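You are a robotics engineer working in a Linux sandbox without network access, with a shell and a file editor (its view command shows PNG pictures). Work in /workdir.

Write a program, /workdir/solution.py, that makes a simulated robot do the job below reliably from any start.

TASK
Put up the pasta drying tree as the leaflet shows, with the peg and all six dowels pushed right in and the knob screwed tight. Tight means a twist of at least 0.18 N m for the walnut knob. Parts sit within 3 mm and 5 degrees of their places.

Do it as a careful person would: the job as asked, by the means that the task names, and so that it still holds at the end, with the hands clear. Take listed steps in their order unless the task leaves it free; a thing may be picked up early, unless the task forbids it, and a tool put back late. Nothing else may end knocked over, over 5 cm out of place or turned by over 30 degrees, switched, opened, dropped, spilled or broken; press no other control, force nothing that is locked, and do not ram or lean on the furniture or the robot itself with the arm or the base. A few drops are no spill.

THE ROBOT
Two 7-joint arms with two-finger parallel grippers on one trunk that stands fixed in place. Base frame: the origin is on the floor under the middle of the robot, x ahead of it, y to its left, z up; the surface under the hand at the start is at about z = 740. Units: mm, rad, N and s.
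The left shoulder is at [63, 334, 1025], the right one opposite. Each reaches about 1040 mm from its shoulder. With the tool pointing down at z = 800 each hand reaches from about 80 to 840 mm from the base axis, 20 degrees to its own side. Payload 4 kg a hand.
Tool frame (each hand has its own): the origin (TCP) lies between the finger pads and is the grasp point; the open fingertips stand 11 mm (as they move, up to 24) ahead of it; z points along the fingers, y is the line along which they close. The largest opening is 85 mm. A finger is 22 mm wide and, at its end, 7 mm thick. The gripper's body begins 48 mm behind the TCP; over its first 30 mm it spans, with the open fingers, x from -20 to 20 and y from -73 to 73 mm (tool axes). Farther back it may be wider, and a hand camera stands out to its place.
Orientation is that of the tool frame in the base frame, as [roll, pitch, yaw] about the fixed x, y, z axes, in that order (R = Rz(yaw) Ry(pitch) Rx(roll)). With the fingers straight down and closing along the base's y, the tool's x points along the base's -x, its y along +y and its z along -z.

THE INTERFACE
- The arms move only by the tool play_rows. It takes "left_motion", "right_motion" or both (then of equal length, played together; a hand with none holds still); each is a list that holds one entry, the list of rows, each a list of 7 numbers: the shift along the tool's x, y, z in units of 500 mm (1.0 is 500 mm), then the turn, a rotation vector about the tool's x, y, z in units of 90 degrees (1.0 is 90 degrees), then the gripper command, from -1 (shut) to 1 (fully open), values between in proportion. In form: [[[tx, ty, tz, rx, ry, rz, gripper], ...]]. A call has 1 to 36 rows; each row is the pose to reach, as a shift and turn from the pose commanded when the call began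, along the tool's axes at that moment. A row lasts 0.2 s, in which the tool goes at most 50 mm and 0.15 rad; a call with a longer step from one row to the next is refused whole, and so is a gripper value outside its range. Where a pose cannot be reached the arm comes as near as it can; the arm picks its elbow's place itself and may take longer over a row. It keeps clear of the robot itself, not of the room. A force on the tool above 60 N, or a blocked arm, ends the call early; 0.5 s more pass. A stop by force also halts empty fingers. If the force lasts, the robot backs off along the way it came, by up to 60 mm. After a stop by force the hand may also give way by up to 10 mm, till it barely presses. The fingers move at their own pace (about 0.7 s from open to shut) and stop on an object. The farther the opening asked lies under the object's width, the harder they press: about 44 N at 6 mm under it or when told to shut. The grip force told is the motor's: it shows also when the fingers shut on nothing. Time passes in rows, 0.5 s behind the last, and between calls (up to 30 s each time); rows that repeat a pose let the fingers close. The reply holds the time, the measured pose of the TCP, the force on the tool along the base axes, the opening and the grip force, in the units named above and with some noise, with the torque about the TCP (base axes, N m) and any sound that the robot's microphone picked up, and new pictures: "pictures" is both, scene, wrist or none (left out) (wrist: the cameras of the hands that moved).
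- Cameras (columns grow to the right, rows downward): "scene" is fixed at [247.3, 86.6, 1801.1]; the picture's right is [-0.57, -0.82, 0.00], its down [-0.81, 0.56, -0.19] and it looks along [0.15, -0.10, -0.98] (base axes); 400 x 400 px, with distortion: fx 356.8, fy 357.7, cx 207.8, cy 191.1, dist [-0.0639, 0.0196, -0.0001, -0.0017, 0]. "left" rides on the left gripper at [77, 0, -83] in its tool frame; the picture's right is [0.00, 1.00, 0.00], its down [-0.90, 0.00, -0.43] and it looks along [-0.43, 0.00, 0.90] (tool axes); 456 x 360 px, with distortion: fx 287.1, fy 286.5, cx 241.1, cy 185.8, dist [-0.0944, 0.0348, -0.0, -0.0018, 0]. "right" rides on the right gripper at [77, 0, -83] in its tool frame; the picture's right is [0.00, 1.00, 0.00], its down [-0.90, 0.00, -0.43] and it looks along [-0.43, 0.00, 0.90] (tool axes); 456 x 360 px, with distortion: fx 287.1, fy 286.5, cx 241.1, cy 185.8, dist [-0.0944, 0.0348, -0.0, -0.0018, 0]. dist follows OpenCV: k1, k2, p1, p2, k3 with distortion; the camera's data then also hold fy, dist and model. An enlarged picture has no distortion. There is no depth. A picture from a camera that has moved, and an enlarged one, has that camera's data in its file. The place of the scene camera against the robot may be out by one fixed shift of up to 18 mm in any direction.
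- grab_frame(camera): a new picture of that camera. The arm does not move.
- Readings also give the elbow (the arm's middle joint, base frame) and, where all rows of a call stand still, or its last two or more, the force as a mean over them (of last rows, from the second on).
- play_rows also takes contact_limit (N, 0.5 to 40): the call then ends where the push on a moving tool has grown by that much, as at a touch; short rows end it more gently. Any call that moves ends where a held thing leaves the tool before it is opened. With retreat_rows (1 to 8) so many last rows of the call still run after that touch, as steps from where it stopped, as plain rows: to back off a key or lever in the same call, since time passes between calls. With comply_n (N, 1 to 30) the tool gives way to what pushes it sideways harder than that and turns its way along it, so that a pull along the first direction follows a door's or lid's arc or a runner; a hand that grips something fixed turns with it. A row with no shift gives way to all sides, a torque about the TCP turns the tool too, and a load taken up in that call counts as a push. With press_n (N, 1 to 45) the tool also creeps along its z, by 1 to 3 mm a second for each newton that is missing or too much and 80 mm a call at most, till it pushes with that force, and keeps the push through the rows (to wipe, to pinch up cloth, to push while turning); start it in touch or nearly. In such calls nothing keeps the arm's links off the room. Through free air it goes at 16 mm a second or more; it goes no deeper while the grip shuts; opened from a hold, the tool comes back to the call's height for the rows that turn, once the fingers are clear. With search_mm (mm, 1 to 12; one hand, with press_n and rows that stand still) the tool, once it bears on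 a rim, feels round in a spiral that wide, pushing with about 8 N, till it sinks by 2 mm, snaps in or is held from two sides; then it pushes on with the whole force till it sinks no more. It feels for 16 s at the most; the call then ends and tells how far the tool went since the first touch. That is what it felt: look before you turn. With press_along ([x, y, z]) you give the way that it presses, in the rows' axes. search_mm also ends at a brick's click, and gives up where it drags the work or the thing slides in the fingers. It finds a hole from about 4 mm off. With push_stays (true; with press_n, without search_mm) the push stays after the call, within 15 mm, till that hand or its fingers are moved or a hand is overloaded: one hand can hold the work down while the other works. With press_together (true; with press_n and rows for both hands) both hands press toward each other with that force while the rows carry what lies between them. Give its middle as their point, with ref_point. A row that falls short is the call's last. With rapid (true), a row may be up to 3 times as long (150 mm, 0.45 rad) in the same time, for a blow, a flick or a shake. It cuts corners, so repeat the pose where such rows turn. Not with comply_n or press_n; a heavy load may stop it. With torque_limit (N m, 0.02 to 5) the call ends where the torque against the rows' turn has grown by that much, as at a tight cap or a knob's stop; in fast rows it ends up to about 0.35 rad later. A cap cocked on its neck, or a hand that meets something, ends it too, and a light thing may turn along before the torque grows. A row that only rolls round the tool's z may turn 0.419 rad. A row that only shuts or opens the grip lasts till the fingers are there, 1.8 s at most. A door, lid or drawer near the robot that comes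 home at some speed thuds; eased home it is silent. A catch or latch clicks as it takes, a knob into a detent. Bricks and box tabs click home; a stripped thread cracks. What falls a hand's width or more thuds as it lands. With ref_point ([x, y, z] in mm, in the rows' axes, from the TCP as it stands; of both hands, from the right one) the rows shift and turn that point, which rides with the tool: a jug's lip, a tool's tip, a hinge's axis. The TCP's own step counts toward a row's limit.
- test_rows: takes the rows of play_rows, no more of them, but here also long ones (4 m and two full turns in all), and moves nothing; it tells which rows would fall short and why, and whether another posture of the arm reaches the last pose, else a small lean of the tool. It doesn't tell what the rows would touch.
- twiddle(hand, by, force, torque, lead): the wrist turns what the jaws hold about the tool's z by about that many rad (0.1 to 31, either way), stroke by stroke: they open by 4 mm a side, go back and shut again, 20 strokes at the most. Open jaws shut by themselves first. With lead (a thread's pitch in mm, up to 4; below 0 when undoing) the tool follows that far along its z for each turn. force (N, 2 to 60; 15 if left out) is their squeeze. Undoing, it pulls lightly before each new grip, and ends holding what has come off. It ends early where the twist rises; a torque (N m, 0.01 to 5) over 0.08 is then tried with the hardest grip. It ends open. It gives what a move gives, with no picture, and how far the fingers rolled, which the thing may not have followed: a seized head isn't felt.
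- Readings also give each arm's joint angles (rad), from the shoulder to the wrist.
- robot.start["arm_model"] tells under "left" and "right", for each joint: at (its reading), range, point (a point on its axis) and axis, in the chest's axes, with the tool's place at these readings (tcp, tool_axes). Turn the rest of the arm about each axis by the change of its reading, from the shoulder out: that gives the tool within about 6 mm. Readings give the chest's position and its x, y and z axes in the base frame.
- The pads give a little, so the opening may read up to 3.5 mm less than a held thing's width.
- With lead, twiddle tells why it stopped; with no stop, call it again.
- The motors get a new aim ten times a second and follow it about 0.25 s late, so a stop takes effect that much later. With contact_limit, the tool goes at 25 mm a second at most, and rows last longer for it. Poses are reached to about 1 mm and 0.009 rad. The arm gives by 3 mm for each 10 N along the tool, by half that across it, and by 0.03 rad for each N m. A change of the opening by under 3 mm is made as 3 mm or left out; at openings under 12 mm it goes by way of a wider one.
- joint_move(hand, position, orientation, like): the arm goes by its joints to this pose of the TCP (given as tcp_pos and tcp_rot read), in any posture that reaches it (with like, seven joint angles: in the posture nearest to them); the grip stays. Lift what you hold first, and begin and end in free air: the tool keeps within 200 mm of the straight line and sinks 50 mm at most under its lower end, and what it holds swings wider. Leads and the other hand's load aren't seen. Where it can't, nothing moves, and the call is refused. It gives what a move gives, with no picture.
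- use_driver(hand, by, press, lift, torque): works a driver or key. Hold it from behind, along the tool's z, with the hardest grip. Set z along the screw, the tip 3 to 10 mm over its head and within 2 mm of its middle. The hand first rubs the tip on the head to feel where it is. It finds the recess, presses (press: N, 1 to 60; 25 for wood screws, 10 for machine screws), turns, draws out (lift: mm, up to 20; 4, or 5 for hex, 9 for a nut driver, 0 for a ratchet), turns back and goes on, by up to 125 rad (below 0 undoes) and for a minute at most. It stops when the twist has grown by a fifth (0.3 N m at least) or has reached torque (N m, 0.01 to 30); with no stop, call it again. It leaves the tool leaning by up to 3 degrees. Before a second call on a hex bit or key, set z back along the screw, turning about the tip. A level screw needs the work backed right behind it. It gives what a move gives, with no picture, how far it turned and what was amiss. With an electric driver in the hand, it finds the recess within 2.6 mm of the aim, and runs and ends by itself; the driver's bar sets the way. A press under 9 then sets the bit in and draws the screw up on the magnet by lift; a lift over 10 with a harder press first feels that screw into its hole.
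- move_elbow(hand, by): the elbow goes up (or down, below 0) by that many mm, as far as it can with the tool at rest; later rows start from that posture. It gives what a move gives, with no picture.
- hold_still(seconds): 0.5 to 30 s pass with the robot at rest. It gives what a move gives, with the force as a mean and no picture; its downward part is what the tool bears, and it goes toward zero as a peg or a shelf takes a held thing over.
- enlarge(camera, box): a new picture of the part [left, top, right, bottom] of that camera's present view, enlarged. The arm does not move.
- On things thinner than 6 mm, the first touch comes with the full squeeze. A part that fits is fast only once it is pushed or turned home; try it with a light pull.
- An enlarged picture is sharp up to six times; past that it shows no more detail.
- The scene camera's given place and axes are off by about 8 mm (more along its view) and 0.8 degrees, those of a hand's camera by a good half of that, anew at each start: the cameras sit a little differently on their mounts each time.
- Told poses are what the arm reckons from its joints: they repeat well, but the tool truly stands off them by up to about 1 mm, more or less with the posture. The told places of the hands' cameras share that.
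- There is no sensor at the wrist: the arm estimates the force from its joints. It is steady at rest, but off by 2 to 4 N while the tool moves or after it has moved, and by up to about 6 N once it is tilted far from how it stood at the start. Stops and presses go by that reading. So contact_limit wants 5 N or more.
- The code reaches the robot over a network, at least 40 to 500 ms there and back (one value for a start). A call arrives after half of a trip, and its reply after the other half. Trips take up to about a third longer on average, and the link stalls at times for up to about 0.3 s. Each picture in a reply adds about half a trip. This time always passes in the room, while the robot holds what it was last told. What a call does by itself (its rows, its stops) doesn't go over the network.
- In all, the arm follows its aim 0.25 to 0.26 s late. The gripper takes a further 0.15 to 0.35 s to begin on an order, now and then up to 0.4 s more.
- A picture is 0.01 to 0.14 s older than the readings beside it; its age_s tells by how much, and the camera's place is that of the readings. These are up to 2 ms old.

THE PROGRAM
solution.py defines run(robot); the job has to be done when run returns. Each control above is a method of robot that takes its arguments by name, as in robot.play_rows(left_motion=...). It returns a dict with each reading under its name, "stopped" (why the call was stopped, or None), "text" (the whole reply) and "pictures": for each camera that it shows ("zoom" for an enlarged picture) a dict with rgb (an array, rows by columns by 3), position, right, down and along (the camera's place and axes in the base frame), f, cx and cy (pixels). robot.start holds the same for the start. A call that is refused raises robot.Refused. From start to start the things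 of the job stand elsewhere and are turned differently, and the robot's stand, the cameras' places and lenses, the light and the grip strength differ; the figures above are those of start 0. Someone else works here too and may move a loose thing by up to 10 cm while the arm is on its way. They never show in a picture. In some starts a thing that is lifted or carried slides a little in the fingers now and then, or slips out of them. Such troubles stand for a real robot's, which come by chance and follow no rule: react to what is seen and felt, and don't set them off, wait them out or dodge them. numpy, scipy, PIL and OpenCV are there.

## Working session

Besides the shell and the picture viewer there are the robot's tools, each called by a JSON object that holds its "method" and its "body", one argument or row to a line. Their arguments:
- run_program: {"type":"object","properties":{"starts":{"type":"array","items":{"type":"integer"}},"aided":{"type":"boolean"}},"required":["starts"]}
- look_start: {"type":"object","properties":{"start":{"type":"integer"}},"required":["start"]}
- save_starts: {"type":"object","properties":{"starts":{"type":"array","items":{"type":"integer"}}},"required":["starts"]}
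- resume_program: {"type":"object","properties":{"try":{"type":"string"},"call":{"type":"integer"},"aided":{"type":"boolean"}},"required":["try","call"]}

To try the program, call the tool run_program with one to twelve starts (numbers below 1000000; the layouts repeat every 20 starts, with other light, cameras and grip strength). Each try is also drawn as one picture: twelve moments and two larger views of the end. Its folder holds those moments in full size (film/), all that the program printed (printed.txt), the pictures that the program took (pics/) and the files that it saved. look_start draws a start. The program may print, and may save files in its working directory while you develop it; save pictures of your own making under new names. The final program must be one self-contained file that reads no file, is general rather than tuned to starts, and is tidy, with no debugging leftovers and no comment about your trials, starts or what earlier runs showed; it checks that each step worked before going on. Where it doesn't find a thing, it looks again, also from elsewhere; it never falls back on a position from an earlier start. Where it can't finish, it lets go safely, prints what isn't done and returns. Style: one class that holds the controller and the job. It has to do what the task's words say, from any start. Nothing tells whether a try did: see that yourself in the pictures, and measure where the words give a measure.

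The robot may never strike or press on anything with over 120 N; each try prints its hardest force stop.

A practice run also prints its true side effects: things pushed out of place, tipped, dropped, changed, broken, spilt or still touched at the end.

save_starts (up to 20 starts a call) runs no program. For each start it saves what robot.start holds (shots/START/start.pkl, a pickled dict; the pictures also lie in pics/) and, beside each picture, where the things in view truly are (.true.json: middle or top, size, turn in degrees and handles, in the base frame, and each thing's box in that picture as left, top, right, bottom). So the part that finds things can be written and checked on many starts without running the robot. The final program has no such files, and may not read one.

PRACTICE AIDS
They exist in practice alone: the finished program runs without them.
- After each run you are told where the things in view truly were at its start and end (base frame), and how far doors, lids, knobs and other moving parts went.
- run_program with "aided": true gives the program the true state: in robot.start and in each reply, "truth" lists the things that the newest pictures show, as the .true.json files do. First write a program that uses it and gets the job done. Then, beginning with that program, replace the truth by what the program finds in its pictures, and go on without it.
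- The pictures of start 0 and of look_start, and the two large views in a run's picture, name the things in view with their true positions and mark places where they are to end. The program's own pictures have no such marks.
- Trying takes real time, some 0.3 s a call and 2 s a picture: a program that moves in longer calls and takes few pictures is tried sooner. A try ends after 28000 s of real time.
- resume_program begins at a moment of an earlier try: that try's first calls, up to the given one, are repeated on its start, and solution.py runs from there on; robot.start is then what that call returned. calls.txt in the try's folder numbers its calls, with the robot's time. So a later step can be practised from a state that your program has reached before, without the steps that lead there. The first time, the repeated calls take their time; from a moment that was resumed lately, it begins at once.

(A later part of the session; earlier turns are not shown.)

```bash
cd /workdir && sed -n 1,520p src/b_job.py
```

```text
# ---------------------------------------------------------------- the job

OTHER = {"left": "right", "right": "left"}
PARK = {"left": shift(290, 420, 1130) @ facing(120), "right": shift(290, -440, 1130) @ facing(-120)}
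LOOKOUTS = {hand: [shift(x, y, 1110) @ facing(heading, tilt) for x, y, heading, tilt in places] for hand, places in {
    "left": [(480, 330, 90, -14), (540, 230, 180, -28), (390, 250, 180, -14), (500, 180, 90, -14),
             (520, 420, 90, -14), (480, -20, 90, -14), (470, 330, 0, -12)],
    "right": [(390, -170, 180, -14), (540, -170, 180, -28), (450, -60, 0, -12), (560, -330, -90, -14),
              (400, -360, 180, -14), (500, -20, -90, -14), (450, -320, 0, -12)]}.items()}
EXITS = [(0, 0, 0), (50, 0, 0), (120, 0, 0), (0, 130, 0), (200, 0, 0), (80, 150, 0), (300, 0, 0), (150, 0, 0.2),
         (150, 0, -0.3)]
TRUNK = ball_chain((-30, 0, 600), (-30, 0, 1100), 150)
STACK = ["foot", "post", "peg", "head", "knob"]
DOWELS = [f"dowel {k}" for k in range(1, 7)]
ON_TABLE = [3, 3, 0.7, 0.004, 0.004, 0.1]
IN_FINGERS = np.array([2.5, 0.6, 2.5, 0.008, 0.06, 0.008])
TREE_SPOT, PEG_HEADING, DOWEL_SIDE = np.array([470.0, -10.0]), 115.0, 105.0
ABOVE_DOWELS = grip(shift(z=19.3), 90, 0, 58, 0)
KNOB_TWIST, HARD_PUSH = 0.27, 45
GOOD_FIT, SURE_FIT = 0.4, 0.58
LOST_TOUCH = "left the tool"


def family(name):
    return name.split()[0]


def kind(name):
    return PARTS[family(name)]


class DryingTree:
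    """The controller and the job. A step that goes wrong raises RuntimeError, and is then tried anew."""

    def __init__(self, robot):
        self.robot, self.reading = robot, robot.start
        self.lens, self.mount, self.table_tone = {}, {}, {}
        for hand in SIDE:
            picture = robot.start["pictures"][hand]
            axes = Rotation.from_matrix(np.c_[picture["right"], picture["down"], picture["along"]]).as_matrix()
            self.mount[hand] = inv(self.tool(hand)) @ frame(picture["position"], axes)
            self.lens[hand] = picture["f"], np.array([picture["cx"], picture["cy"]])
        self.asked = {hand: 85.0 for hand in SIDE}
        self.load = {hand: None for hand in SIDE}
        self.where, self.doubts = {}, {}
        self.tree = []
        self.backdrop = cKDTree([[2000.0, 0, 0]])
        self.way_out = {}
        self.pending = None
        self.upset = set()
        self.balks = []

    # ------------------------------------------------------------ readings and plain moves

    def tool(self, hand):
        axes = Rotation.from_euler("xyz", self.reading[f"{hand}_tcp_rot"]).as_matrix()
        return frame(self.reading[f"{hand}_tcp_pos"], axes)

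    def joints(self, hand):
        return np.array(self.reading[f"{hand}_joint angles"])

    def opening(self, hand):
        return self.reading[f"{hand}_opening"]

    def force(self, hand):
        return np.array(self.reading[f"{hand}_wrist_force"])

    def order(self, control, **arguments):
        """Makes a call, keeps track of what the hands carry, and tells why the call stopped early, if it did."""
        self.reading = getattr(self.robot, control)(**arguments)
        stopped = self.reading["stopped"] or ""
        for hand, load in self.load.items():
            if load:
                self.where[load.name] = self.tool(hand) @ load.pose
                if LOST_TOUCH in stopped or abs(self.opening(hand) - load.width) > 4.5:
                    self.check_load(hand)
        return stopped

    def check_load(self, hand):
        """Lets the fingers settle, and makes sure that they still hold their part as before."""
        load, self.load[hand] = self.load[hand], None
        self.order("hold_still", seconds=1.5)
        if self.opening(hand) < 2.5:
            self.upset.add(family(load.name))
            del self.where[load.name]
            raise RuntimeError(f"the {load.name} has left the fingers")
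        self.load[hand], before, load.width = load, load.width, self.opening(hand)
        if abs(load.width - before) > 4.5:
            raise RuntimeError(f"the {load.name} has slid in the fingers")

    def motion(self, hand, rows):
        """A hand's argument for rows of shifts (mm) and turns (rad) in its tool's axes."""
        rows = np.c_[np.array(rows) / ([500] * 3 + [np.pi / 2] * 3), [self.asked[hand] / 42.5 - 1] * len(rows)]
        return {f"{hand}_motion": [rows.tolist()]}

    def play(self, hand, rows, **options):
        return self.order("play_rows", **self.motion(hand, rows), **options)

    def glide(self, hand, pose, step=25.0, **options):
        """Goes straight to a pose."""
        change = inv(self.tool(hand)) @ pose
        row = np.r_[change[:3, 3], rotvec(change)]
        count = min(35, int(max(norm(row[:3]) / step, norm(row[3:]) / 0.1)) + 1)
        stopped = self.play(hand, np.minimum(np.arange(1, count + 2) / count, 1)[:, None] * row, **options)
        return self.glide(hand, pose, step, **options) if LOST_TOUCH in stopped else stopped

    def set_fingers(self, hand, opening):
        self.asked[hand] = min(opening, 85.0)
        self.play(hand, np.zeros((2, 6)))

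    # ------------------------------------------------------------ planned moves

    def wall(self):
        """How far to the left the arm may go."""
        return max(590, self.where["rest"][1, 3] + 300 if "rest" in self.where else 0)

    def posture(self, hand, pose, near=None):
        """The most comfortable joint angles for a pose, with their cost; None if it is out of reach."""
        found = []
        for swivel in range(-15, 80, 10):
            for joints, elbow in inverse(hand, pose, swivel):
                strain = np.clip(0.5 - (JOINT_RANGE - abs(joints)), 0, None)
                if strain.max() < 0.42:
                    cost = (((swivel - 25) / 60) ** 2 + 8 * strain @ strain + 5 * max(0.7 - abs(joints[3]), 0)
                            + 3 * max(0.4 - abs(joints[5]), 0) + max(elbow[1] + 100 - self.wall(), 0) / 10
                            + 1.5 * max(abs(joints[4]) - 1.5, 0))
                    cost += 0 if near is None else 0.5 * ((joints - near) ** 2).sum()
                    found.append(Record(joints=joints, cost=cost))
        return min(found, key=lambda p: p.cost, default=None)

    def arm_balls(self, hand, joints, opening, tool=None):
        reckoned, elbow, wrist = forward(hand, joints)
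        tool, balls = reckoned if tool is None else tool, hand_balls(opening)
        balls[:, :3] = moved(tool, balls[:, :3])
        balls = [balls, ball_chain((shoulder(hand) + elbow) / 2, elbow, 58), ball_chain(elbow, wrist, 52)]
        if self.load[hand]:
            skin = moved(tool @ self.load[hand].pose, kind(self.load[hand].name).skin)
            balls.append(np.c_[skin, np.zeros(len(skin))])
        return np.vstack(balls)

    def room(self, hand, bodies, skip=()):
        """The clearance of each of these sets of balls from all that is known, up to 60 mm."""
        balls = np.vstack(bodies)
        points, radii = balls[:, :3], balls[:, 3]
        gaps = np.min([points[:, 2] - TABLE, self.wall() - points[:, 1], 1000 - points[:, 0]], 0)
        clouds = [(EYE, self.backdrop)]
        carried = self.load[hand].name if self.load[hand] else None
        clouds += [(pose, kind(name).cloud) for name, pose in self.where.items() if name not in (carried, *skip)]
        for pose, cloud in clouds:
            gaps = np.minimum(gaps, cloud.query(moved(inv(pose), points), distance_upper_bound=120)[0])
        other = OTHER[hand]
        near = np.vstack([TRUNK, self.arm_balls(other, self.joints(other), self.opening(other), self.tool(other))])
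        gaps = np.minimum(gaps, (cdist(points, near[:, :3]) - near[:, 3]).min(1)) - radii
        return np.minimum(np.minimum.reduceat(gaps, np.cumsum([0] + [len(b) for b in bodies[:-1]])), 60)

    def burden(self, hand, poses, opening, skip=()):
        """How awkward these poses are for an arm; infinite if one is out of reach or touches something."""
        first = self.posture(hand, poses[0])
        postures = [first] + [first and self.posture(hand, pose, first.joints) for pose in poses[1:]]
        if None in postures:
            return np.inf
        room = self.room(hand, [self.arm_balls(hand, p.joints, opening) for p in postures], skip)
        return np.inf if room.min() < 0.5 else np.mean([p.cost for p in postures]) + 3 / room.min()

    def slack(self, hand, postures):
        """By how much a path through these joint angles keeps its distance; the ends may be closer."""
        bodies, error = [], self.tool(hand)[:3, 3] - forward(hand, postures[0])[0][:3, 3]
        for a, b in zip(postures[:-1], postures[1:]):
            leg = np.linspace(a, b, int(abs(b - a).max() / 0.07) + 6)
            tools = [frame(e) @ forward(hand, joints)[0] for joints, e in zip(leg, np.linspace(error, 0, len(leg)))]
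            heights, error = np.array(tools)[:, 2, 3], 0 * error
            if heights.min() < heights[[0, -1]].min() - 40:
                return -np.inf
            bodies += [self.arm_balls(hand, joints, self.opening(hand), tool) for joints, tool in zip(leg, tools)]
        room = self.room(hand, bodies)
        track = np.array([body[0, :3] for body in bodies])
        from_ends = [room[k] - 3 + 0.12 * norm(track - track[k], axis=1) for k in (0, -1)]
        return (room - np.min([*from_ends, 0 * room + 22], 0)).min()

    def routes(self, hand, pose):
        """Free ways to a pose, as lists of stops with their joint angles, the plainest first."""
        start, goal, spare = self.tool(hand), self.posture(hand, pose), []
        exits = [[[shift(*inwards * (shoulder(hand) - end[:3, 3])[:2], up) @ end @ shift(z=-back)] * (up + back > 0)
                  for up, back, inwards in EXITS] for end in (start, pose)]
        for end, ways in zip((start, pose), exits) if len(self.tree) > 3 else ():
            aside = turn("z", bearing(end[:3, 3] - self.middle("foot")))[:3, 0]
            ways += [[frame(far * aside + up * UP) @ end] for far, up in ((90, 20), (170, 40))]
        routes = [exits[0][a] + exits[1][b] + [pose] for a, b in sorted(np.ndindex(*map(len, exits)), key=sum)]
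        lifted = [route for route in routes if len(route) == 3]
        routes += [[a, between(a, b, 0.5), b, c] for a, b, c in lifted] + [[a, PARK[hand], b, c] for a, b, c in lifted]
        upright = frame(start[:3, 3] + 30 * UP) @ facing(bearing(-start[:3, 0]))
        routes += [[upright, *last, pose] for last in exits[1]]
        for route in routes if goal else []:
            postures = [self.posture(hand, stop, goal.joints if gap(stop, pose)[1] < 1 else self.joints(hand))
                        for stop in route[:-1]] + [goal]
            if None not in postures and all(abs(p.joints[3]) > 0.62 for p in postures[:-1]):
                postures = [self.joints(hand)] + [p.joints for p in postures]
                stops = [(stop if joints is b else forward(hand, joints)[0], joints)
                         for a, b, stop in zip(postures, postures[1:], route) for joints in stages(hand, a, b)]
                slack = self.slack(hand, postures)
                if slack >= 0 and len(stops) == len(route):
                    yield stops
                elif slack > -14:
                    spare.append((len(stops) - min(slack, 0), stops))
        if goal and min(start[2, 3], pose[2, 3]) > 1090 and not self.load[hand]:
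            yield [(pose, goal.joints)]
        yield from (stops for _, stops in sorted(spare, key=lambda option: option[0]))

    def jump(self, hand, pose, joints, splits=2):
        """Moves by the joints, in shorter stages if need be; tells whether the arm agreed to."""
        try:
            stopped = self.order("joint_move", hand=hand, position=pose[:3, 3].tolist(), like=joints.tolist(),
                                 orientation=Rotation.from_matrix(pose[:3, :3]).as_euler("xyz").tolist())
        except self.robot.Refused:
            halfway = (self.joints(hand) + joints) / 2
            return (splits > 0 and self.slack(hand, [self.joints(hand), joints]) > -8
                    and self.jump(hand, forward(hand, halfway)[0], halfway, splits - 1)
                    and self.jump(hand, pose, joints, splits - 1))
        if stopped and LOST_TOUCH not in stopped:
            raise RuntimeError(f"the {hand} hand was stopped on its way: {stopped}")
        return not stopped

    def travel(self, hand, pose):
        """Goes to a pose by the joints, over whatever is in the way."""
        for _ in range(4):
            start = self.tool(hand)
            if max(gap(start, pose)) < 2:
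                return
            for route in islice(self.routes(hand, pose), 12):
                if all(self.jump(hand, *stop) for stop in route):
                    return
                if max(gap(start, self.tool(hand))) > 2:
                    break
            else:
                break
        if self.load[hand]:
            self.balks.append((hand, self.load[hand].origin @ inv(self.load[hand].pose)))
        raise RuntimeError(f"the {hand} hand finds no free way")

    def park(self, hand):
        self.travel(hand, PARK[hand])

    # ------------------------------------------------------------ seeing

    def look(self, hand, points=None):
        """A picture of a hand's camera, enlarged on these points."""
        self.order("hold_still", seconds=0.5)
        tool, size = self.tool(hand), np.array([WIDTH, HEIGHT])
        view = Record(hand=hand, tool=tool, camera=tool @ self.mount[hand], f=self.lens[hand][0],
                      centre=self.lens[hand][1], fingers=placed(fingers(self.opening(hand)), tool))
        box = np.r_[0, 0, size]
        if points is not None:
            uv = np.clip(pixels(view, points), 0, size)
            span = np.clip(((np.ptp(uv, axis=0) + 24) / size).max(), 0.2, 1) * size
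            corner = np.clip((uv.min(0) + uv.max(0) - span) / 2, 0, size - span)
            box = np.r_[corner, corner + span]
        picture = self.robot.enlarge(camera=hand, box=box.round().astype(int).tolist())["pictures"]["zoom"]
        rgb = np.zeros((HEIGHT, WIDTH, 3), np.float32)
        rgb[:picture["rgb"].shape[0], :picture["rgb"].shape[1]] = picture["rgb"][:HEIGHT, :WIDTH]
        view.f, view.centre = picture["f"], np.array([picture["cx"], picture["cy"]])
        view.smooth, view.tones = cv2.GaussianBlur(rgb, (0, 0), 0.7), tones(rgb)
        view.blind = grown(silhouette(view, view.fingers), 11)
        if hand not in self.table_tone:
            ground = on_level(view, np.dstack(np.meshgrid(range(WIDTH), range(HEIGHT))), TABLE)
            self.table_tone[hand] = np.median(view.tones[~view.blind & (abs(ground[..., 0] - 500) < 140)], 0)
        view.tones -= self.table_tone[hand]
        return view

    def body(self, name):
        return placed(kind(name).shape, self.where[name])

    def surroundings(self, name, view):
        """What may hide a part in a view."""
        other = OTHER[view.hand]
        near = [n for n, pose in self.where.items()
                if n not in (name, "rest") and (n in self.tree or any(x and x.name == n for x in self.load.values()))]
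        return [self.body(n) for n in near] + [placed(fingers(self.opening(other)), self.tool(other))]

    def refit(self, name, view, spread, pivot, starts=None, earlier=(), least=GOOD_FIT):
        """Measures a part anew, near where it is thought to be; tells how well it fitted, 0 if it was not there."""
        found = max((fit(kind(name).shape, [view, *earlier], start, spread, pivot, self.surroundings(name, view))
                     for start in starts or [self.where[name]]), key=lambda result: result.support)
        if found.score < least:
            return 0
        self.where[name] = found.pose
        return found.score

    def middle(self, name):
        return moved(self.where[name], kind(name).middle)

    def sightings(self, view, name):
        """The patches of a picture that look like a loose part, each with its likely poses."""
        part, found, fallen = kind(name), [], self.fallen(name)
        patches = strands if fallen and part is kind("dowel") else lumps if part.colour == "walnut" else blobs
        rest = material(view, "wood") & (part is kind("dowel") or fallen)
        ground = material(view, "table") | material(view, "marble") | view.blind | rest
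        tree = silhouette(view, [s for n in self.tree[1:] if name != "foot" for s in self.body(n)])
        for strictness in (0, 1, -1):
            for blob in patches(view, material(view, part.colour, strictness), TABLE + 16):
                if (blob.whole and blob.middle[0] > 180 and part.length[0] < blob.length < part.length[1]
                        and part.width[0] * (0.5 if fallen else 1) < blob.width < part.width[1]
                        and self.backdrop.query(np.linspace(blob.middle, view.camera[:3, 3], 40))[0].min() > 20
                        and tree[blob.patch].mean() < 0.3
                        and all((blob.patch & other.patch).sum() < 0.4 * blob.patch.sum() for other in found)):
                    around = grown(blob.patch, 15) & ~grown(blob.patch, 7)
                    blob.guesses = guesses(view, blob, part, part.lies if fallen else part.lies[:1],
                                           TABLE + 16 * (rest[around].mean() > 0.15))
                    if ground[around].mean() > 0.6 and blob.guesses[0].overlap > 0.5:
                        found.append(blob)
        return sorted(found, key=lambda blob: -blob.guesses[0].overlap)

    def fallen(self, name):
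        """Whether a mishap may have left parts of this kind lying anyhow."""
        return family(name) in self.upset and name != "foot"

    def settle(self, name, views, blob):
        """The pose of the part behind a patch in the first of these views, however it has come to rest."""
        part, found = kind(name), []
        spread = np.r_[3, 3, 3, [6 / max(part.length[0], 30)] * 2, 0.15 if name == "head" else 0.001]

        def best(starts, spread):
            return max((fit(part.shape, views, start, spread, start @ frame(part.middle),
                            self.surroundings(name, views[0])) for start in starts), key=lambda result: result.support)

        for floor in (0, 10, 20, 28):
            for guess in guesses(views[0], blob, part, part.lies, TABLE + floor)[:9]:
                filled = [material(view, part.colour, -1)[drawn(view, placed(part.shape, guess.pose))] for view in views]
                found.append((np.concatenate(filled).mean(), guess.pose))
        pose = best([pose for _, pose in sorted(found, key=lambda option: -option[0])[:14]], spread).pose
        return best([pose @ double for double in part.doubles], spread / 2)

    def study(self, hand, names):
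        """Looks from three sides at those of these parts that may have fallen, and notes just how they lie.
        Tells which of them it could not make out."""
        names = [name for name in names if self.fallen(name)]
        unsure, stops = set(names), [shift(-35, -45), shift(-35, 45), shift(x=15)]
        for name in names:
            pose = self.vantage(hand, name, stops) if name in unsure else None
            if pose is None:
                continue
            part, middle, views = kind(name), self.middle(name), []
            self.travel(hand, pose @ stops[0])
            for stop in stops:
                self.glide(hand, pose @ stop)
                views.insert(0, self.look(hand, middle + (part.length[1] / 2 + 10) * COMPASS))
            first, blobs_seen = max(((view, self.sightings(view, name)) for view in views), key=lambda s: len(s[1]))
            for blob in blobs_seen:
                found = self.settle(name, [first, *(view for view in views if view is not first)], blob)
                apart = {n: part.cloud.query(moved(inv(self.where[n]) @ found.pose, part.skin))[0].mean()
                         for n in names if kind(n) is part}
                nearest = min(apart, key=apart.get)
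                if found.score > GOOD_FIT and apart[nearest] < 25:
                    self.where[nearest] = found.pose
                    unsure.discard(nearest)
        return unsure

    def vantage(self, hand, name, stops):
        """A free pose, with these stops round it, from which a loose part is in sight; None if there is none."""
        self.set_fingers(hand, 85)
        distance = max(1.5 * kind(name).length[1], 270)
        poses = [(self.burden(hand, [pose @ stop for stop in stops], 85) + more / 100 + abs(tilt + 15) / 30, pose)
                 for more, heading, tilt in product((0, 70, 150), range(0, 360, 45), (-30, -15, 0, 15))
                 for pose in [self.viewpoint(hand, self.middle(name), heading, tilt, distance + more)]]
        poses = [pose for cost, pose in sorted(poses, key=lambda option: option[0]) if cost < np.inf]
        return next((pose for pose in poses if self.in_sight(hand, name, [pose @ stop for stop in stops])
                     and next(self.routes(hand, pose @ stops[0]), None)), None)

    def in_sight(self, hand, name, poses):
        """Whether the tree leaves a camera's view of a part free at these poses of its hand."""
        rays = np.vstack([np.linspace(self.middle(name), (pose @ self.mount[hand])[:3, 3], 60) for pose in poses])
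        return all(kind(n).cloud.query(moved(inv(self.where[n]), rays))[0].min() > 12 for n in self.tree[1:])

    def note_backdrop(self, view):
        """Takes pale things at the back, such as the leaflet, for walls that lean away from their near edges."""
        for blob in blobs(view, material(view, "marble"), TABLE):
            if blob.length > 200 or not blob.whole and blob.edge[:, 0].max() > 820:
                edge = blob.edge[(blob.edge[:, 0] > 600) & (blob.edge[:, 0] < 1000)]
                strips = edge[:, 1] // 12
                near = [edge[strips == strip][edge[strips == strip, 0].argmin()] for strip in set(strips)]
                wall = [(x + 0.45 * h, y, TABLE + h) for x, y in near for h in range(0, 290, 12)]
                self.backdrop = cKDTree(np.vstack([self.backdrop.data, *wall]))

    def note_parts(self, view, names):
        """Notes roughly where these loose parts lie; tells which of them were seen."""
        seen = set()
        for group in set(map(family, names)):
            wanted = sorted(name for name in names if name.startswith(group))
            others = [self.middle(n) for n in self.where if n.startswith(group) and n not in wanted + self.tree]
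            found = [b for b in self.sightings(view, group) if all(norm((b.middle - m)[:2]) > 20 for m in others)]
            for name, blob in zip(wanted, found):
                self.where[name] = blob.guesses[0].pose
                self.doubts[name] = [guess.pose for guess in blob.guesses[1:3]]
                seen.add(name)
        return seen

    def tour(self, hand, near=None):
        """Pictures from one lookout after another; if a point is given, those that look towards it come first."""
        def distance(lookout):
            return 0 if near is None else norm(moved(lookout @ self.mount[hand], [0, 0, 450])[:2] - near[:2])

        self.set_fingers(hand, 85)
        for lookout in sorted(LOOKOUTS[hand], key=distance):
            if next(self.routes(hand, lookout), None):
                self.travel(hand, lookout)
                yield self.look(hand)

    def search(self, hand, names, near=None):
        """Looks from one place after another till these loose parts are seen, and forgets those that are not.
        A sighting that a closer look does not bear out counts only if no better one is had."""
        missing, glimpses = {name for name in names if name not in self.tree}, {}
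        for count, view in enumerate(self.tour(hand, near) if missing else []):
            if not self.tree:
                self.note_backdrop(view)
            seen = self.note_parts(view, missing)
            unsure = self.study(hand, sorted(seen))
            glimpses.update({name: self.where[name] for name in unsure})
            missing -= seen - unsure
            if not missing and (count or near is not None):
                break
        self.where = {name: pose for name, pose in self.where.items() if name not in missing}
        self.where.update({name: pose for name, pose in glimpses.items() if name in missing})

    def survey(self):
        """Looks for all loose parts: with each hand for its own, and then for those that the other has missed."""
        for hand, names in (("left", ["rest", *DOWELS]), ("right", STACK)):
            self.search(hand, names)
            self.park(hand)
        for hand, names in (("left", STACK), ("right", DOWELS)):
            self.search(hand, [name for name in names if name not in self.where])
            self.park(hand)

    def find(self, hand, name):
        """Looks for a part that is not where it was."""
        last = name if name in self.where else "foot"
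        self.search(hand, ["rest", *DOWELS] if name in DOWELS else [name],
                    self.middle(last) if last in self.where else None)
        if name not in self.where:
            raise RuntimeError(f"the {name} is not to be seen")

    def viewpoint(self, hand, target, heading, tilt, distance):
        """The tool's pose that puts a point in the middle of the picture."""
        camera = facing(heading, tilt) @ self.mount[hand]
        return frame(target - distance * camera[:3, 2] - camera[:3, 3], facing(heading, tilt))

    def measure(self, hand, name):
        """Measures a loose part that is in view, roughly where it is thought to be."""
        part, middle = kind(name), self.middle(name)
        view = self.look(hand, np.vstack([extent(self.body(name)) + 18 * way for way in COMPASS]))
        starts = [self.where[name]]
        if not self.fallen(name):
            starts += self.doubts.pop(name, [])
            starts += [guess.pose for blob in self.sightings(view, name) for guess in blob.guesses[:3]
                       if norm((blob.middle - middle)[:2]) < 18]
        self.refit(name, view, ON_TABLE, frame(middle), starts, least=0)
        starts = [self.where[name] @ double for double in part.doubles]
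        return self.refit(name, view, ON_TABLE, frame(self.middle(name)), starts) and self.coloured(name, view)

    def coloured(self, name, view):
        """Whether the picture has the part's colour where the part is thought to be."""
        mask = drawn(view, self.body(name))
        return mask.any() and material(view, kind(name).colour, -1)[mask].mean() > 0.4

    def measure_foot(self, view):
        """Measures the bare foot in a view, with any heading; tells whether it was there."""
        pose = frame(self.where["foot"][:3, 3]) @ turn("z", bearing(self.where["foot"][:3, 0]))
        for spread in (12, 3):
            pose = fit(FOOT[:1], [view], pose, [spread, spread, spread, 0.008, 0.008, 0.001], pose).pose
        starts = [pose @ turn("z", angle) for angle in (0, 15, -15, 30)]
        found = max((fit(FOOT[:4], [view], start, [1.5, 1.5, 2, 0.01, 0.01, 0.12], start @ shift(z=26))
                     for start in starts), key=lambda result: result.support)
        self.where["foot"] = found.pose
        return found.score > 0.6

    def calibrate(self, hand):
        """Looks at the foot from several sides. That gives the camera's true place on the hand, and the
        foot's pose with the way of its cross hole."""
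        if "foot" not in self.where:
            self.find(hand, "foot")
        sights = []
        for heading, tilts in ((10, (15, 0)), (-70, (15, 0)), (-160, (-40, -25)), (-240, (5, -15, -30))):
            poses = [self.viewpoint(hand, self.middle("foot"), -heading * SIDE[hand], t, 240) for t in tilts]
            poses = [pose for pose in poses if self.burden(hand, [pose, shift(z=-15) @ pose], 85) < 2.5]
            if poses:
                self.travel(hand, poses[0])
                view = self.look(hand, extent(self.body("foot")))
                if not self.measure_foot(view):
                    del self.where["foot"]
                    raise RuntimeError("the foot is not where it was seen")
                sights.append((view, self.where["foot"]))

        def misfit(x):
            socket = shift(x[6], x[7], TABLE + 40) @ turn("z", x[8])
            errors = [inv(socket) @ view.camera @ twist(x[:6]) @ inv(view.camera) @ pose @ shift(z=40)
                      for view, pose in sights]
            return np.concatenate([x[:3] / 25, x[3:6] * 40] + [np.r_[e[:3, 3], 100 * rotvec(e)] for e in errors])

        sights = [(view, pose @ min(SIXTHS, key=lambda s: gap(pose @ s, sights[-1][1])[1])) for view, pose in sights]
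        while len(sights) > 2:
            last = sights[-1][1]
            solved = least_squares(misfit, np.r_[np.zeros(6), last[:2, 3], bearing(last[:3, 0])])
            errors = abs(solved.fun[6:]).reshape(-1, 6).max(1)
            if errors.max() < 1.3:
                break
            del sights[errors.argmax()]
        else:
            raise RuntimeError("the views of the foot disagree")
        hole = max(SIXTHS[:3], key=lambda s: sum(
            fit(FOOT, [view], pose @ s, [0.2, 0.2, 0.2, 0.002, 0.002, 0.005], pose).support for view, pose in sights))
        self.mount[hand] = self.mount[hand] @ twist(solved.x[:6])
        self.where["foot"] = shift(*solved.x[6:8], TABLE) @ turn("z", solved.x[8]) @ hole

    def move_tree(self, change):
        for name in self.tree:
            self.where[name] = change @ self.where[name]

    def refit_tree(self, name, view, spread, pivot):
        """Measures one part of the tree anew; the others go with it."""
        before = self.where[name]
        if not self.refit(name, view, spread, frame(pivot)):
            raise RuntimeError(f"the {name} is not where it was")
```

```bash
cd /workdir && sed -n 520,860p src/b_job.py
```

```text
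            raise RuntimeError(f"the {name} is not where it was")
        self.where[name], change = before, self.where[name] @ inv(before)
        self.move_tree(change)

    def find_tree(self):
        """Measures the tree anew from high above, wherever it stands and however it is turned."""
        hand, before = "right", self.where["foot"]
        shape = [s for name in self.tree for s in placed(self.body(name), inv(before))]
        for wide in self.tour(hand, self.middle("foot")):
            pose = frame(disc(wide, material(wide, "marble"), TABLE + 26, 80) - self.middle("foot")) @ before
            uv = pixels(wide, extent(placed(FOOT, pose)))
            if (uv < 0).any() or (uv > [WIDTH, HEIGHT]).any() or norm((wide.camera - pose)[:2, 3]) < 90:
                continue
            close = self.look(hand, extent(placed(FOOT, pose)))
            pose = fit(FOOT[:1], [close], pose, [6, 6, 1, 0.004, 0.004, 0.001], pose).pose
            found = max((fit(shape, [wide, close], pose @ turn("z", angle), [1, 1, 0.7, 0.003, 0.003, 0.08], pose)
                         for angle in range(0, 360, 15)),
                        key=lambda result: result.support - 0.5 * min(gap(result.pose, before)[1], 60))
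            if found.score > GOOD_FIT:
                self.move_tree(shift(*found.pose[:2, 3], TABLE) @ turn("z", bearing(found.pose[:3, 0])) @ inv(before))
                return self.park(hand)
        raise RuntimeError("the foot is not to be seen")

    # ------------------------------------------------------------ handling

    def pick(self, hand, name, ends, grips):
        """Takes a loose part with one of these grips that also suits one of its end poses.
        Grips that have failed are noted as balks and not tried again."""
        for attempt in range(7):
            if name not in self.where:
                self.find(hand, name)
            hold = self.choose_grip(hand, name, ends, grips)
            if not hold:
                raise RuntimeError(f"there is no way to grip the {name}")
            self.set_fingers(hand, hold.opening)
            if not next(self.routes(hand, shift(z=60) @ self.where[name] @ hold.pose), None):
                self.balks.append((hand, self.where[name] @ hold.pose))
                continue
            self.travel(hand, shift(z=60) @ self.where[name] @ hold.pose)
            if not self.measure(hand, name):
                self.upset.update([family(name)] if attempt else [])
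                self.find(hand, name)
                continue
            hold = self.choose_grip(hand, name, ends, grips, near=self.tool(hand))
            if hold and gap(self.tool(hand), self.where[name] @ hold.pose)[1] < 25 and self.take(hand, name, hold):
                return
        raise RuntimeError(f"the {name} could not be taken")

    def take(self, hand, name, hold):
        """Comes down on a part, makes sure that it is still there, grips it and lifts it; tells whether that worked."""
        goal = self.where[name] @ hold.pose
        self.asked[hand], self.way_out[hand] = hold.opening, shift(z=45) @ goal
        self.glide(hand, shift(z=45) @ goal)
        self.glide(hand, goal, step=5, contact_limit=8)
        arrived = gap(self.tool(hand), goal)[0] < 4
        view = self.look(hand, extent(self.body(name)))
        there = self.refit(name, view, [1, 1, 0.7, 0.004, 0.004, 0.015], frame(self.middle(name)))
        if there and self.coloured(name, view):
            origin = self.where[name]
            if arrived:
                if gap(self.tool(hand), origin @ hold.pose)[0] > 0.8:
                    self.glide(hand, origin @ hold.pose)
                self.set_fingers(hand, 0)
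            if arrived and -4.5 < self.opening(hand) - hold.width < 2:
                self.load[hand] = Record(name=name, pose=inv(self.tool(hand)) @ origin, width=hold.width, origin=origin)
            else:
                self.set_fingers(hand, hold.opening)
                self.balks.append((hand, goal))
        self.glide(hand, shift(z=30 if self.load[hand] else 60) @ self.tool(hand))
        del self.way_out[hand]
        return self.load[hand] is not None

    def grip_options(self, hand, name, lie, grips):
        """The ways in which an arm can grip a part that lies so, the easiest first."""
        options = []
        for twin, hold in product(kind(name).twins, grips):
            tool = lie @ twin @ hold.pose
            if (abs(tool[2, 1]) < 0.25 and tool[2, 2] < -0.5
                    and all(max(gap(tool, pose)) > 4 for balked, pose in self.balks if balked == hand)):
                cost, opening = min((self.burden(hand, [tool, shift(z=60) @ tool], hold.width + play, [name]) + 6 / play,
                                     hold.width + play) for play in (20, 11, 6))
                if cost < np.inf:
                    cost += hold.toll + min(self.burden(hand, [shift(z=z) @ tool for z in (150, 240)], opening), 3)
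                    options.append(Record(**vars(hold), lie=lie @ twin, opening=opening, cost=cost))
        return sorted(options, key=lambda option: option.cost)

    def awkwardness(self, hand, name, hold, ends):
        """How awkward it is to bring a part in this grip to the easiest of its end poses."""
        return min(self.burden(hand, [shift(z=z) @ end @ hold.pose for z in (0, 25)], hold.width, [name, "foot"])
                   for end in ends)

    def choose_grip(self, hand, name, ends, grips, near=None):
        options = self.grip_options(hand, name, self.where[name], grips)
        for hold in options:
            hold.cost += self.awkwardness(hand, name, hold, ends)
            hold.cost += 0 if near is None else gap(hold.lie @ hold.pose, near)[1] / 30
        hold = min(options, key=lambda option: option.cost, default=None)
        if hold and hold.cost < np.inf:
            self.where[name] = hold.lie
            return hold

    def carry(self, hand, name, ends, grips):
        """Moves a loose part to whichever of these poses suits the arm."""
        self.pick(hand, name, ends, grips)
        load = self.load[hand]
        ends = sorted(ends, key=lambda end: gap(end, load.origin)[1] / 200 + self.burden(
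            hand, [shift(z=z) @ end @ inv(load.pose) for z in (3, 25)], load.width + 16))
        free = (end for end in ends if next(self.routes(hand, shift(z=25) @ end @ inv(load.pose)), None))
        self.put_down(hand, next(free, ends[0]))

    def free_places(self, hand, name, lie, grips, shun):
        """Poses of a part on the table, away from all else, in which a hand can take it; the best first."""
        part, places = kind(name), []
        if name == "post":
            lie = max((lie @ sixth for sixth in SIXTHS), key=lambda pose: pose[2, :3] @ self.where[name][2, :3])
        others = [moved(pose, kind(n).skin) for n, pose in self.where.items() if n != name]
        others = cKDTree(np.vstack([*others, *shun, self.backdrop.data]))

        def crowding(place):
            return (max(70 - others.query(moved(place, part.skin))[0].min(), 0) / 20
                    + norm((moved(place, part.middle) - self.middle(name))[:2]) / 400)

        for heading in range(0, 360, 30):
            place = min((shift(x, y * SIDE[hand], TABLE) @ turn("z", heading) @ lie
                         for x in range(400, 601, 40) for y in range(60, 421, 40)), key=crowding)
            places += [(hold.cost + crowding(place), place) for hold in self.grip_options(hand, name, place, grips)[:1]]
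        return [place for _, place in sorted(places, key=lambda option: option[0])]

    def relay(self, hand, name, grips, shun=()):
        """Lays a part at a free place, so turned that this hand can take it with one of these grips. If that
        can't be done in one go, a head or knob is laid on its side first, or the part on the other hand's side."""
        part = kind(name)
        righting = [hold for hold in part.spare if hold.pose[2, 2] < -0.5]
        on_side = [(hand, part.lies[1], righting)] if name in ("head", "knob") else []
        for taker, lie, holds in [(hand, part.lies[0], grips), *on_side, (OTHER[hand], part.lies[0], part.spare)]:
            places = self.free_places(taker, name, lie, holds, shun)
            for ends, carrier in product((places[:4], places[4:]), (hand, OTHER[hand])):
                if ends and self.choose_grip(carrier, name, ends, part.spare):
                    self.park(OTHER[carrier])
                    self.carry(carrier, name, ends, part.spare)
                    self.study(carrier, [name])
                    return self.park(carrier)
        raise RuntimeError(f"there is no way to grip the {name}")

    def lies_ready(self, hand, name, grips):
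        return any(hold.cost < 10 for hold in self.grip_options(hand, name, self.where[name], grips))

    def lay_ready(self, hand, name):
        """Makes sure that a part lies where and how a hand can grip it for its joint."""
        grips = kind(name).grips
        if name == "post":
            grips = [hold for hold in grips if self.awkwardness(hand, name, hold, self.seats(name)) < np.inf]
        if name not in self.where:
            self.find(hand, name)
        for _ in range(3):
            if not self.lies_ready(hand, name, grips):
                self.relay(hand, name, grips)

    def regard(self, hand, view):
        """Measures how the held part sits in the fingers, also if it has slid or rolled there."""
        load = self.load[hand]
        pivot = view.tool @ shift(z=fingertip(load.width) - 10)
        score = self.refit(load.name, view, IN_FINGERS, pivot)
        if score < 0.75:
            starts = [pivot @ turn("y", angle) @ inv(pivot) @ self.where[load.name] @ slide
                      for angle in range(-21, 22, 7) for slide in SLIDES[:5]]
            score = self.refit(load.name, view, 2 * IN_FINGERS, pivot, starts, least=max(score + 0.1, GOOD_FIT)) or score
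        if score < (GOOD_FIT if load.name == "peg" else SURE_FIT):
            raise RuntimeError(f"the {load.name} is not to be seen in the fingers")
        load.pose = inv(view.tool) @ self.where[load.name]

    def let_go(self, hand):
        """Opens the fingers and draws them back."""
        width, self.load[hand] = self.opening(hand), None
        self.way_out[hand] = self.tool(hand) @ shift(z=-45)
        self.set_fingers(hand, width + 16)
        self.glide(hand, self.way_out.pop(hand))

    def put_down(self, hand, pose, height=25):
        goal = pose @ inv(self.load[hand].pose)
        if max(gap(self.tool(hand), shift(z=height) @ goal)) > 8:
            self.travel(hand, shift(z=height) @ goal)
        self.glide(hand, shift(z=height - 13) @ goal)
        self.glide(hand, shift(z=-0.5) @ goal, step=3, contact_limit=10)
        self.let_go(hand)

    def hold_tree(self, hand, pose, width):
        """Comes along the fingers to this pose on the tree and grips it."""
        self.way_out[hand] = pose @ shift(z=-45)
        self.glide(hand, pose @ shift(z=-35))
        self.glide(hand, pose, step=5, contact_limit=8)
        if gap(self.tool(hand), pose)[0] < 4:
            self.set_fingers(hand, 0)
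        if not -4.5 < self.opening(hand) - width < 2.5:
            raise RuntimeError(f"the {hand} hand has no hold on the tree")

    def free_hands(self):
        """Takes the hands out of the work, puts back what they hold, and parks them."""
        for hand in sorted(self.way_out, key=lambda h: not self.load[h]):
            if not self.load[hand]:
                self.set_fingers(hand, self.opening(hand) + 16)
            self.glide(hand, self.way_out.pop(hand), step=5, contact_limit=25)
        for hand in sorted(SIDE, key=lambda h: bool(self.load[h])):
            if self.load[hand]:
                self.put_down(hand, self.load[hand].origin, 75)
            above = [shift(z=z - self.tool(hand)[2, 3]) @ self.tool(hand) for z in (1110, 1050, 990)]
            above = [pose for pose in above if pose[2, 3] > self.tool(hand)[2, 3] + 10 and self.posture(hand, pose)]
            if above:
                self.glide(hand, above[0])
            self.park(hand)

    # ------------------------------------------------------------ joining

    def mouths(self, name):
        """The frames of the holes that a part may go into, on its host; z is the way in."""
        if name == "post":
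            return "foot", [half @ shift(z=66) @ FLIP for half in HALVES]
        if name == "peg":
            far = abs(wrapped(bearing(self.where["foot"][:3, 0]) - PEG_HEADING)) > 90
            return "foot", [HALVES[int(far)] @ shift(-15.5, 0, 47) @ ACROSS]
        if name == "head":
            return "post", [sixth @ shift(z=215.5) @ FLIP for sixth in SIXTHS]
        if name == "knob":
            return "head", [sixth @ shift(z=38) @ FLIP for sixth in SIXTHS]
        return "head", [self.face()]

    def face(self):
        """The mouth of the hole in the head that is being worked on. The holes are filled anticlockwise."""
        faces = [sixth @ shift(-29, 0, 13) @ ACROSS for sixth in SIXTHS]
        dowels = [moved(inv(self.where["head"]), self.middle(name)) for name in self.tree if name in DOWELS]
        if dowels:
            return faces[(round(bearing(-dowels[-1]) / 60) + (not self.pending)) % 6]
        return min(faces, key=lambda face: abs(self.askew(face)))

    def askew(self, face, side=DOWEL_SIDE):
        """By how much the tree has to turn for this hole to look towards a side, by default the left hand's."""
        return wrapped(side - bearing(-(self.where["head"] @ face)[:3, 2]))

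    def seats(self, name):
        host, mouths = self.mouths(name)
        return [self.where[host] @ mouth @ shift(z=kind(name).depth) @ inv(kind(name).lead) for mouth in mouths]

    def hole(self, joint):
        return self.where[joint.host] @ joint.mouth

    def depth(self, joint):
        return (inv(self.hole(joint)) @ self.where[joint.name] @ kind(joint.name).lead)[2, 3]

    def inserted(self, joint, depth):
        """The tool's pose that holds the part in line with its hole, at this depth."""
        return self.hole(joint) @ shift(z=depth) @ inv(self.load[joint.hand].pose @ kind(joint.name).lead)

    def watch(self, joint, back):
        """Measures the held part and its hole in one picture, which reaches so far back from the mouth."""
        hole = self.hole(joint)
        view = self.look(joint.hand, moved(hole, [(x, y, z) for x in (-24, 24) for y in (-24, 24) for z in (-back, 30)]))
        self.regard(joint.hand, view)
        self.refit_tree(joint.host, view, [1.5, 1.5, 1, 0.006, 0.006, 0.03], hole[:3, 3])

    def bring(self, hand, name, standoff, aside=0.0):
        """Takes a part and brings it before its hole, a little aside so that the camera sees both."""
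        self.pick(hand, name, self.seats(name), kind(name).grips)
        host, mouths = self.mouths(name)
        joints = [Record(hand=hand, name=name, host=host, mouth=mouth, standoff=standoff, aside=aside,
                         felt=False, force=0) for mouth in mouths]
        joint = min(joints, key=lambda j: self.burden(
            hand, [self.inserted(j, -standoff), self.inserted(j, kind(name).depth)], self.load[hand].width, self.tree))
        self.travel(hand, self.inserted(joint, -standoff - 15) @ shift(x=-aside))
        return joint

    def line_up(self, joint):
        hand, aside = joint.hand, shift(x=-joint.aside)
        for _ in range(4):
            self.glide(hand, self.inserted(joint, -joint.standoff) @ aside)
            self.watch(joint, joint.standoff + 40)
            distance, angle = gap(self.tool(hand), self.inserted(joint, -joint.standoff) @ aside)
            if distance < 3 and angle < 2:
                self.glide(hand, self.inserted(joint, -joint.standoff))
                self.way_out[hand] = self.inserted(joint, -joint.standoff - 15)
                return
        raise RuntimeError(f"the {joint.name} does not come in line")

    def press(self, joint, force, **options):
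        way = self.tool(joint.hand)[:3, :3].T @ self.hole(joint)[:3, 2]
        self.play(joint.hand, np.zeros((8, 6)), press_n=force, press_along=way.tolist(), **options)

    def push_in(self, joint, forces, least):
        """Pushes the held part into its hole, harder and harder, till it is seen to be home and the hand has gone
        that far too. It is let go if it is at least so deep."""
        hand, home = joint.hand, kind(joint.name).depth
        self.line_up(joint)
        mouth, way = self.inserted(joint, 0)[:3, 3], self.hole(joint)[:3, 2]
        self.glide(hand, self.inserted(joint, home + 2), step=3, contact_limit=forces[0] + 4)
        for force in (*forces, forces[-1]):
            self.press(joint, force)
            self.watch(joint, 50)
            gone = (self.tool(hand)[:3, 3] - mouth) @ way
            depth = min(self.depth(joint), gone + 10)
            if depth > home - 0.8 or min(depth, gone) < 6:
                break
        if force > 6:
            self.press(joint, 6)
        if depth < least:
            raise RuntimeError(f"the {joint.name} does not go in")
        self.joined(joint)
        self.let_go(hand)

    def joined(self, joint):
        self.load[joint.hand] = None
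        self.where[joint.name] = self.hole(joint) @ shift(z=kind(joint.name).depth) @ inv(kind(joint.name).lead)
        self.tree.append(joint.name)

    def squeeze(self, force, shifts):
        """Presses the hands towards each other while each shifts by so much; tells where they then are."""
        motions = {}
        for hand, way in zip(SIDE, shifts):
            row = np.r_[self.tool(hand)[:3, :3].T @ way, 0, 0, 0]
            motions.update(self.motion(hand, np.outer([0.4, 0.8, 1, 1, 1, 1], row)))
        stopped = self.order("play_rows", **motions, press_n=force, press_together=True, ref_point=[0, 0, 0])
        if stopped and LOST_TOUCH not in stopped:
            raise RuntimeError(f"the hands were stopped: {stopped}")
        return np.array([self.tool(hand)[:3, 3] for hand in SIDE])

    def squeeze_in(self, joint, depth, force, limit):
        """Presses a dowel, now so deep, into the braced head; tells whether it was felt to come home under
        a force greater than any that it has had before. Loaded arms give sideways, which would jam it, so the
        hands are steered back onto their lines; friction keeps the right one at its height."""
        way, home = self.hole(joint)[:3, 2], kind(joint.name).depth
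        places = origins = np.array([self.tool(hand)[:3, 3] for hand in SIDE])
        start, mended = (places[0] - places[1]) @ way - depth, np.zeros((2, 3))
        for _ in range(16):
            mend = np.clip((origins - places) @ (np.eye(3) - np.outer(way, way)), -2, 2) * [[1, 1, 1], [1, 1, 0]]
            places, mended = self.squeeze(force, mend), mended + mend
            last, depth = depth, (places[0] - places[1]) @ way - start - 0.04 * (force - 7)
            joint.force = max(force, joint.force) if depth - last > 0.7 else joint.force
            felt = depth > home - 1 and force > joint.force + 3
            if felt or depth > home + 6 or force == limit and depth - last < 0.5:
                break
            if depth - last < 2.5 or depth > home - 1:
                force = min(force + 4, limit)
        joint.force = max(force, joint.force)
```

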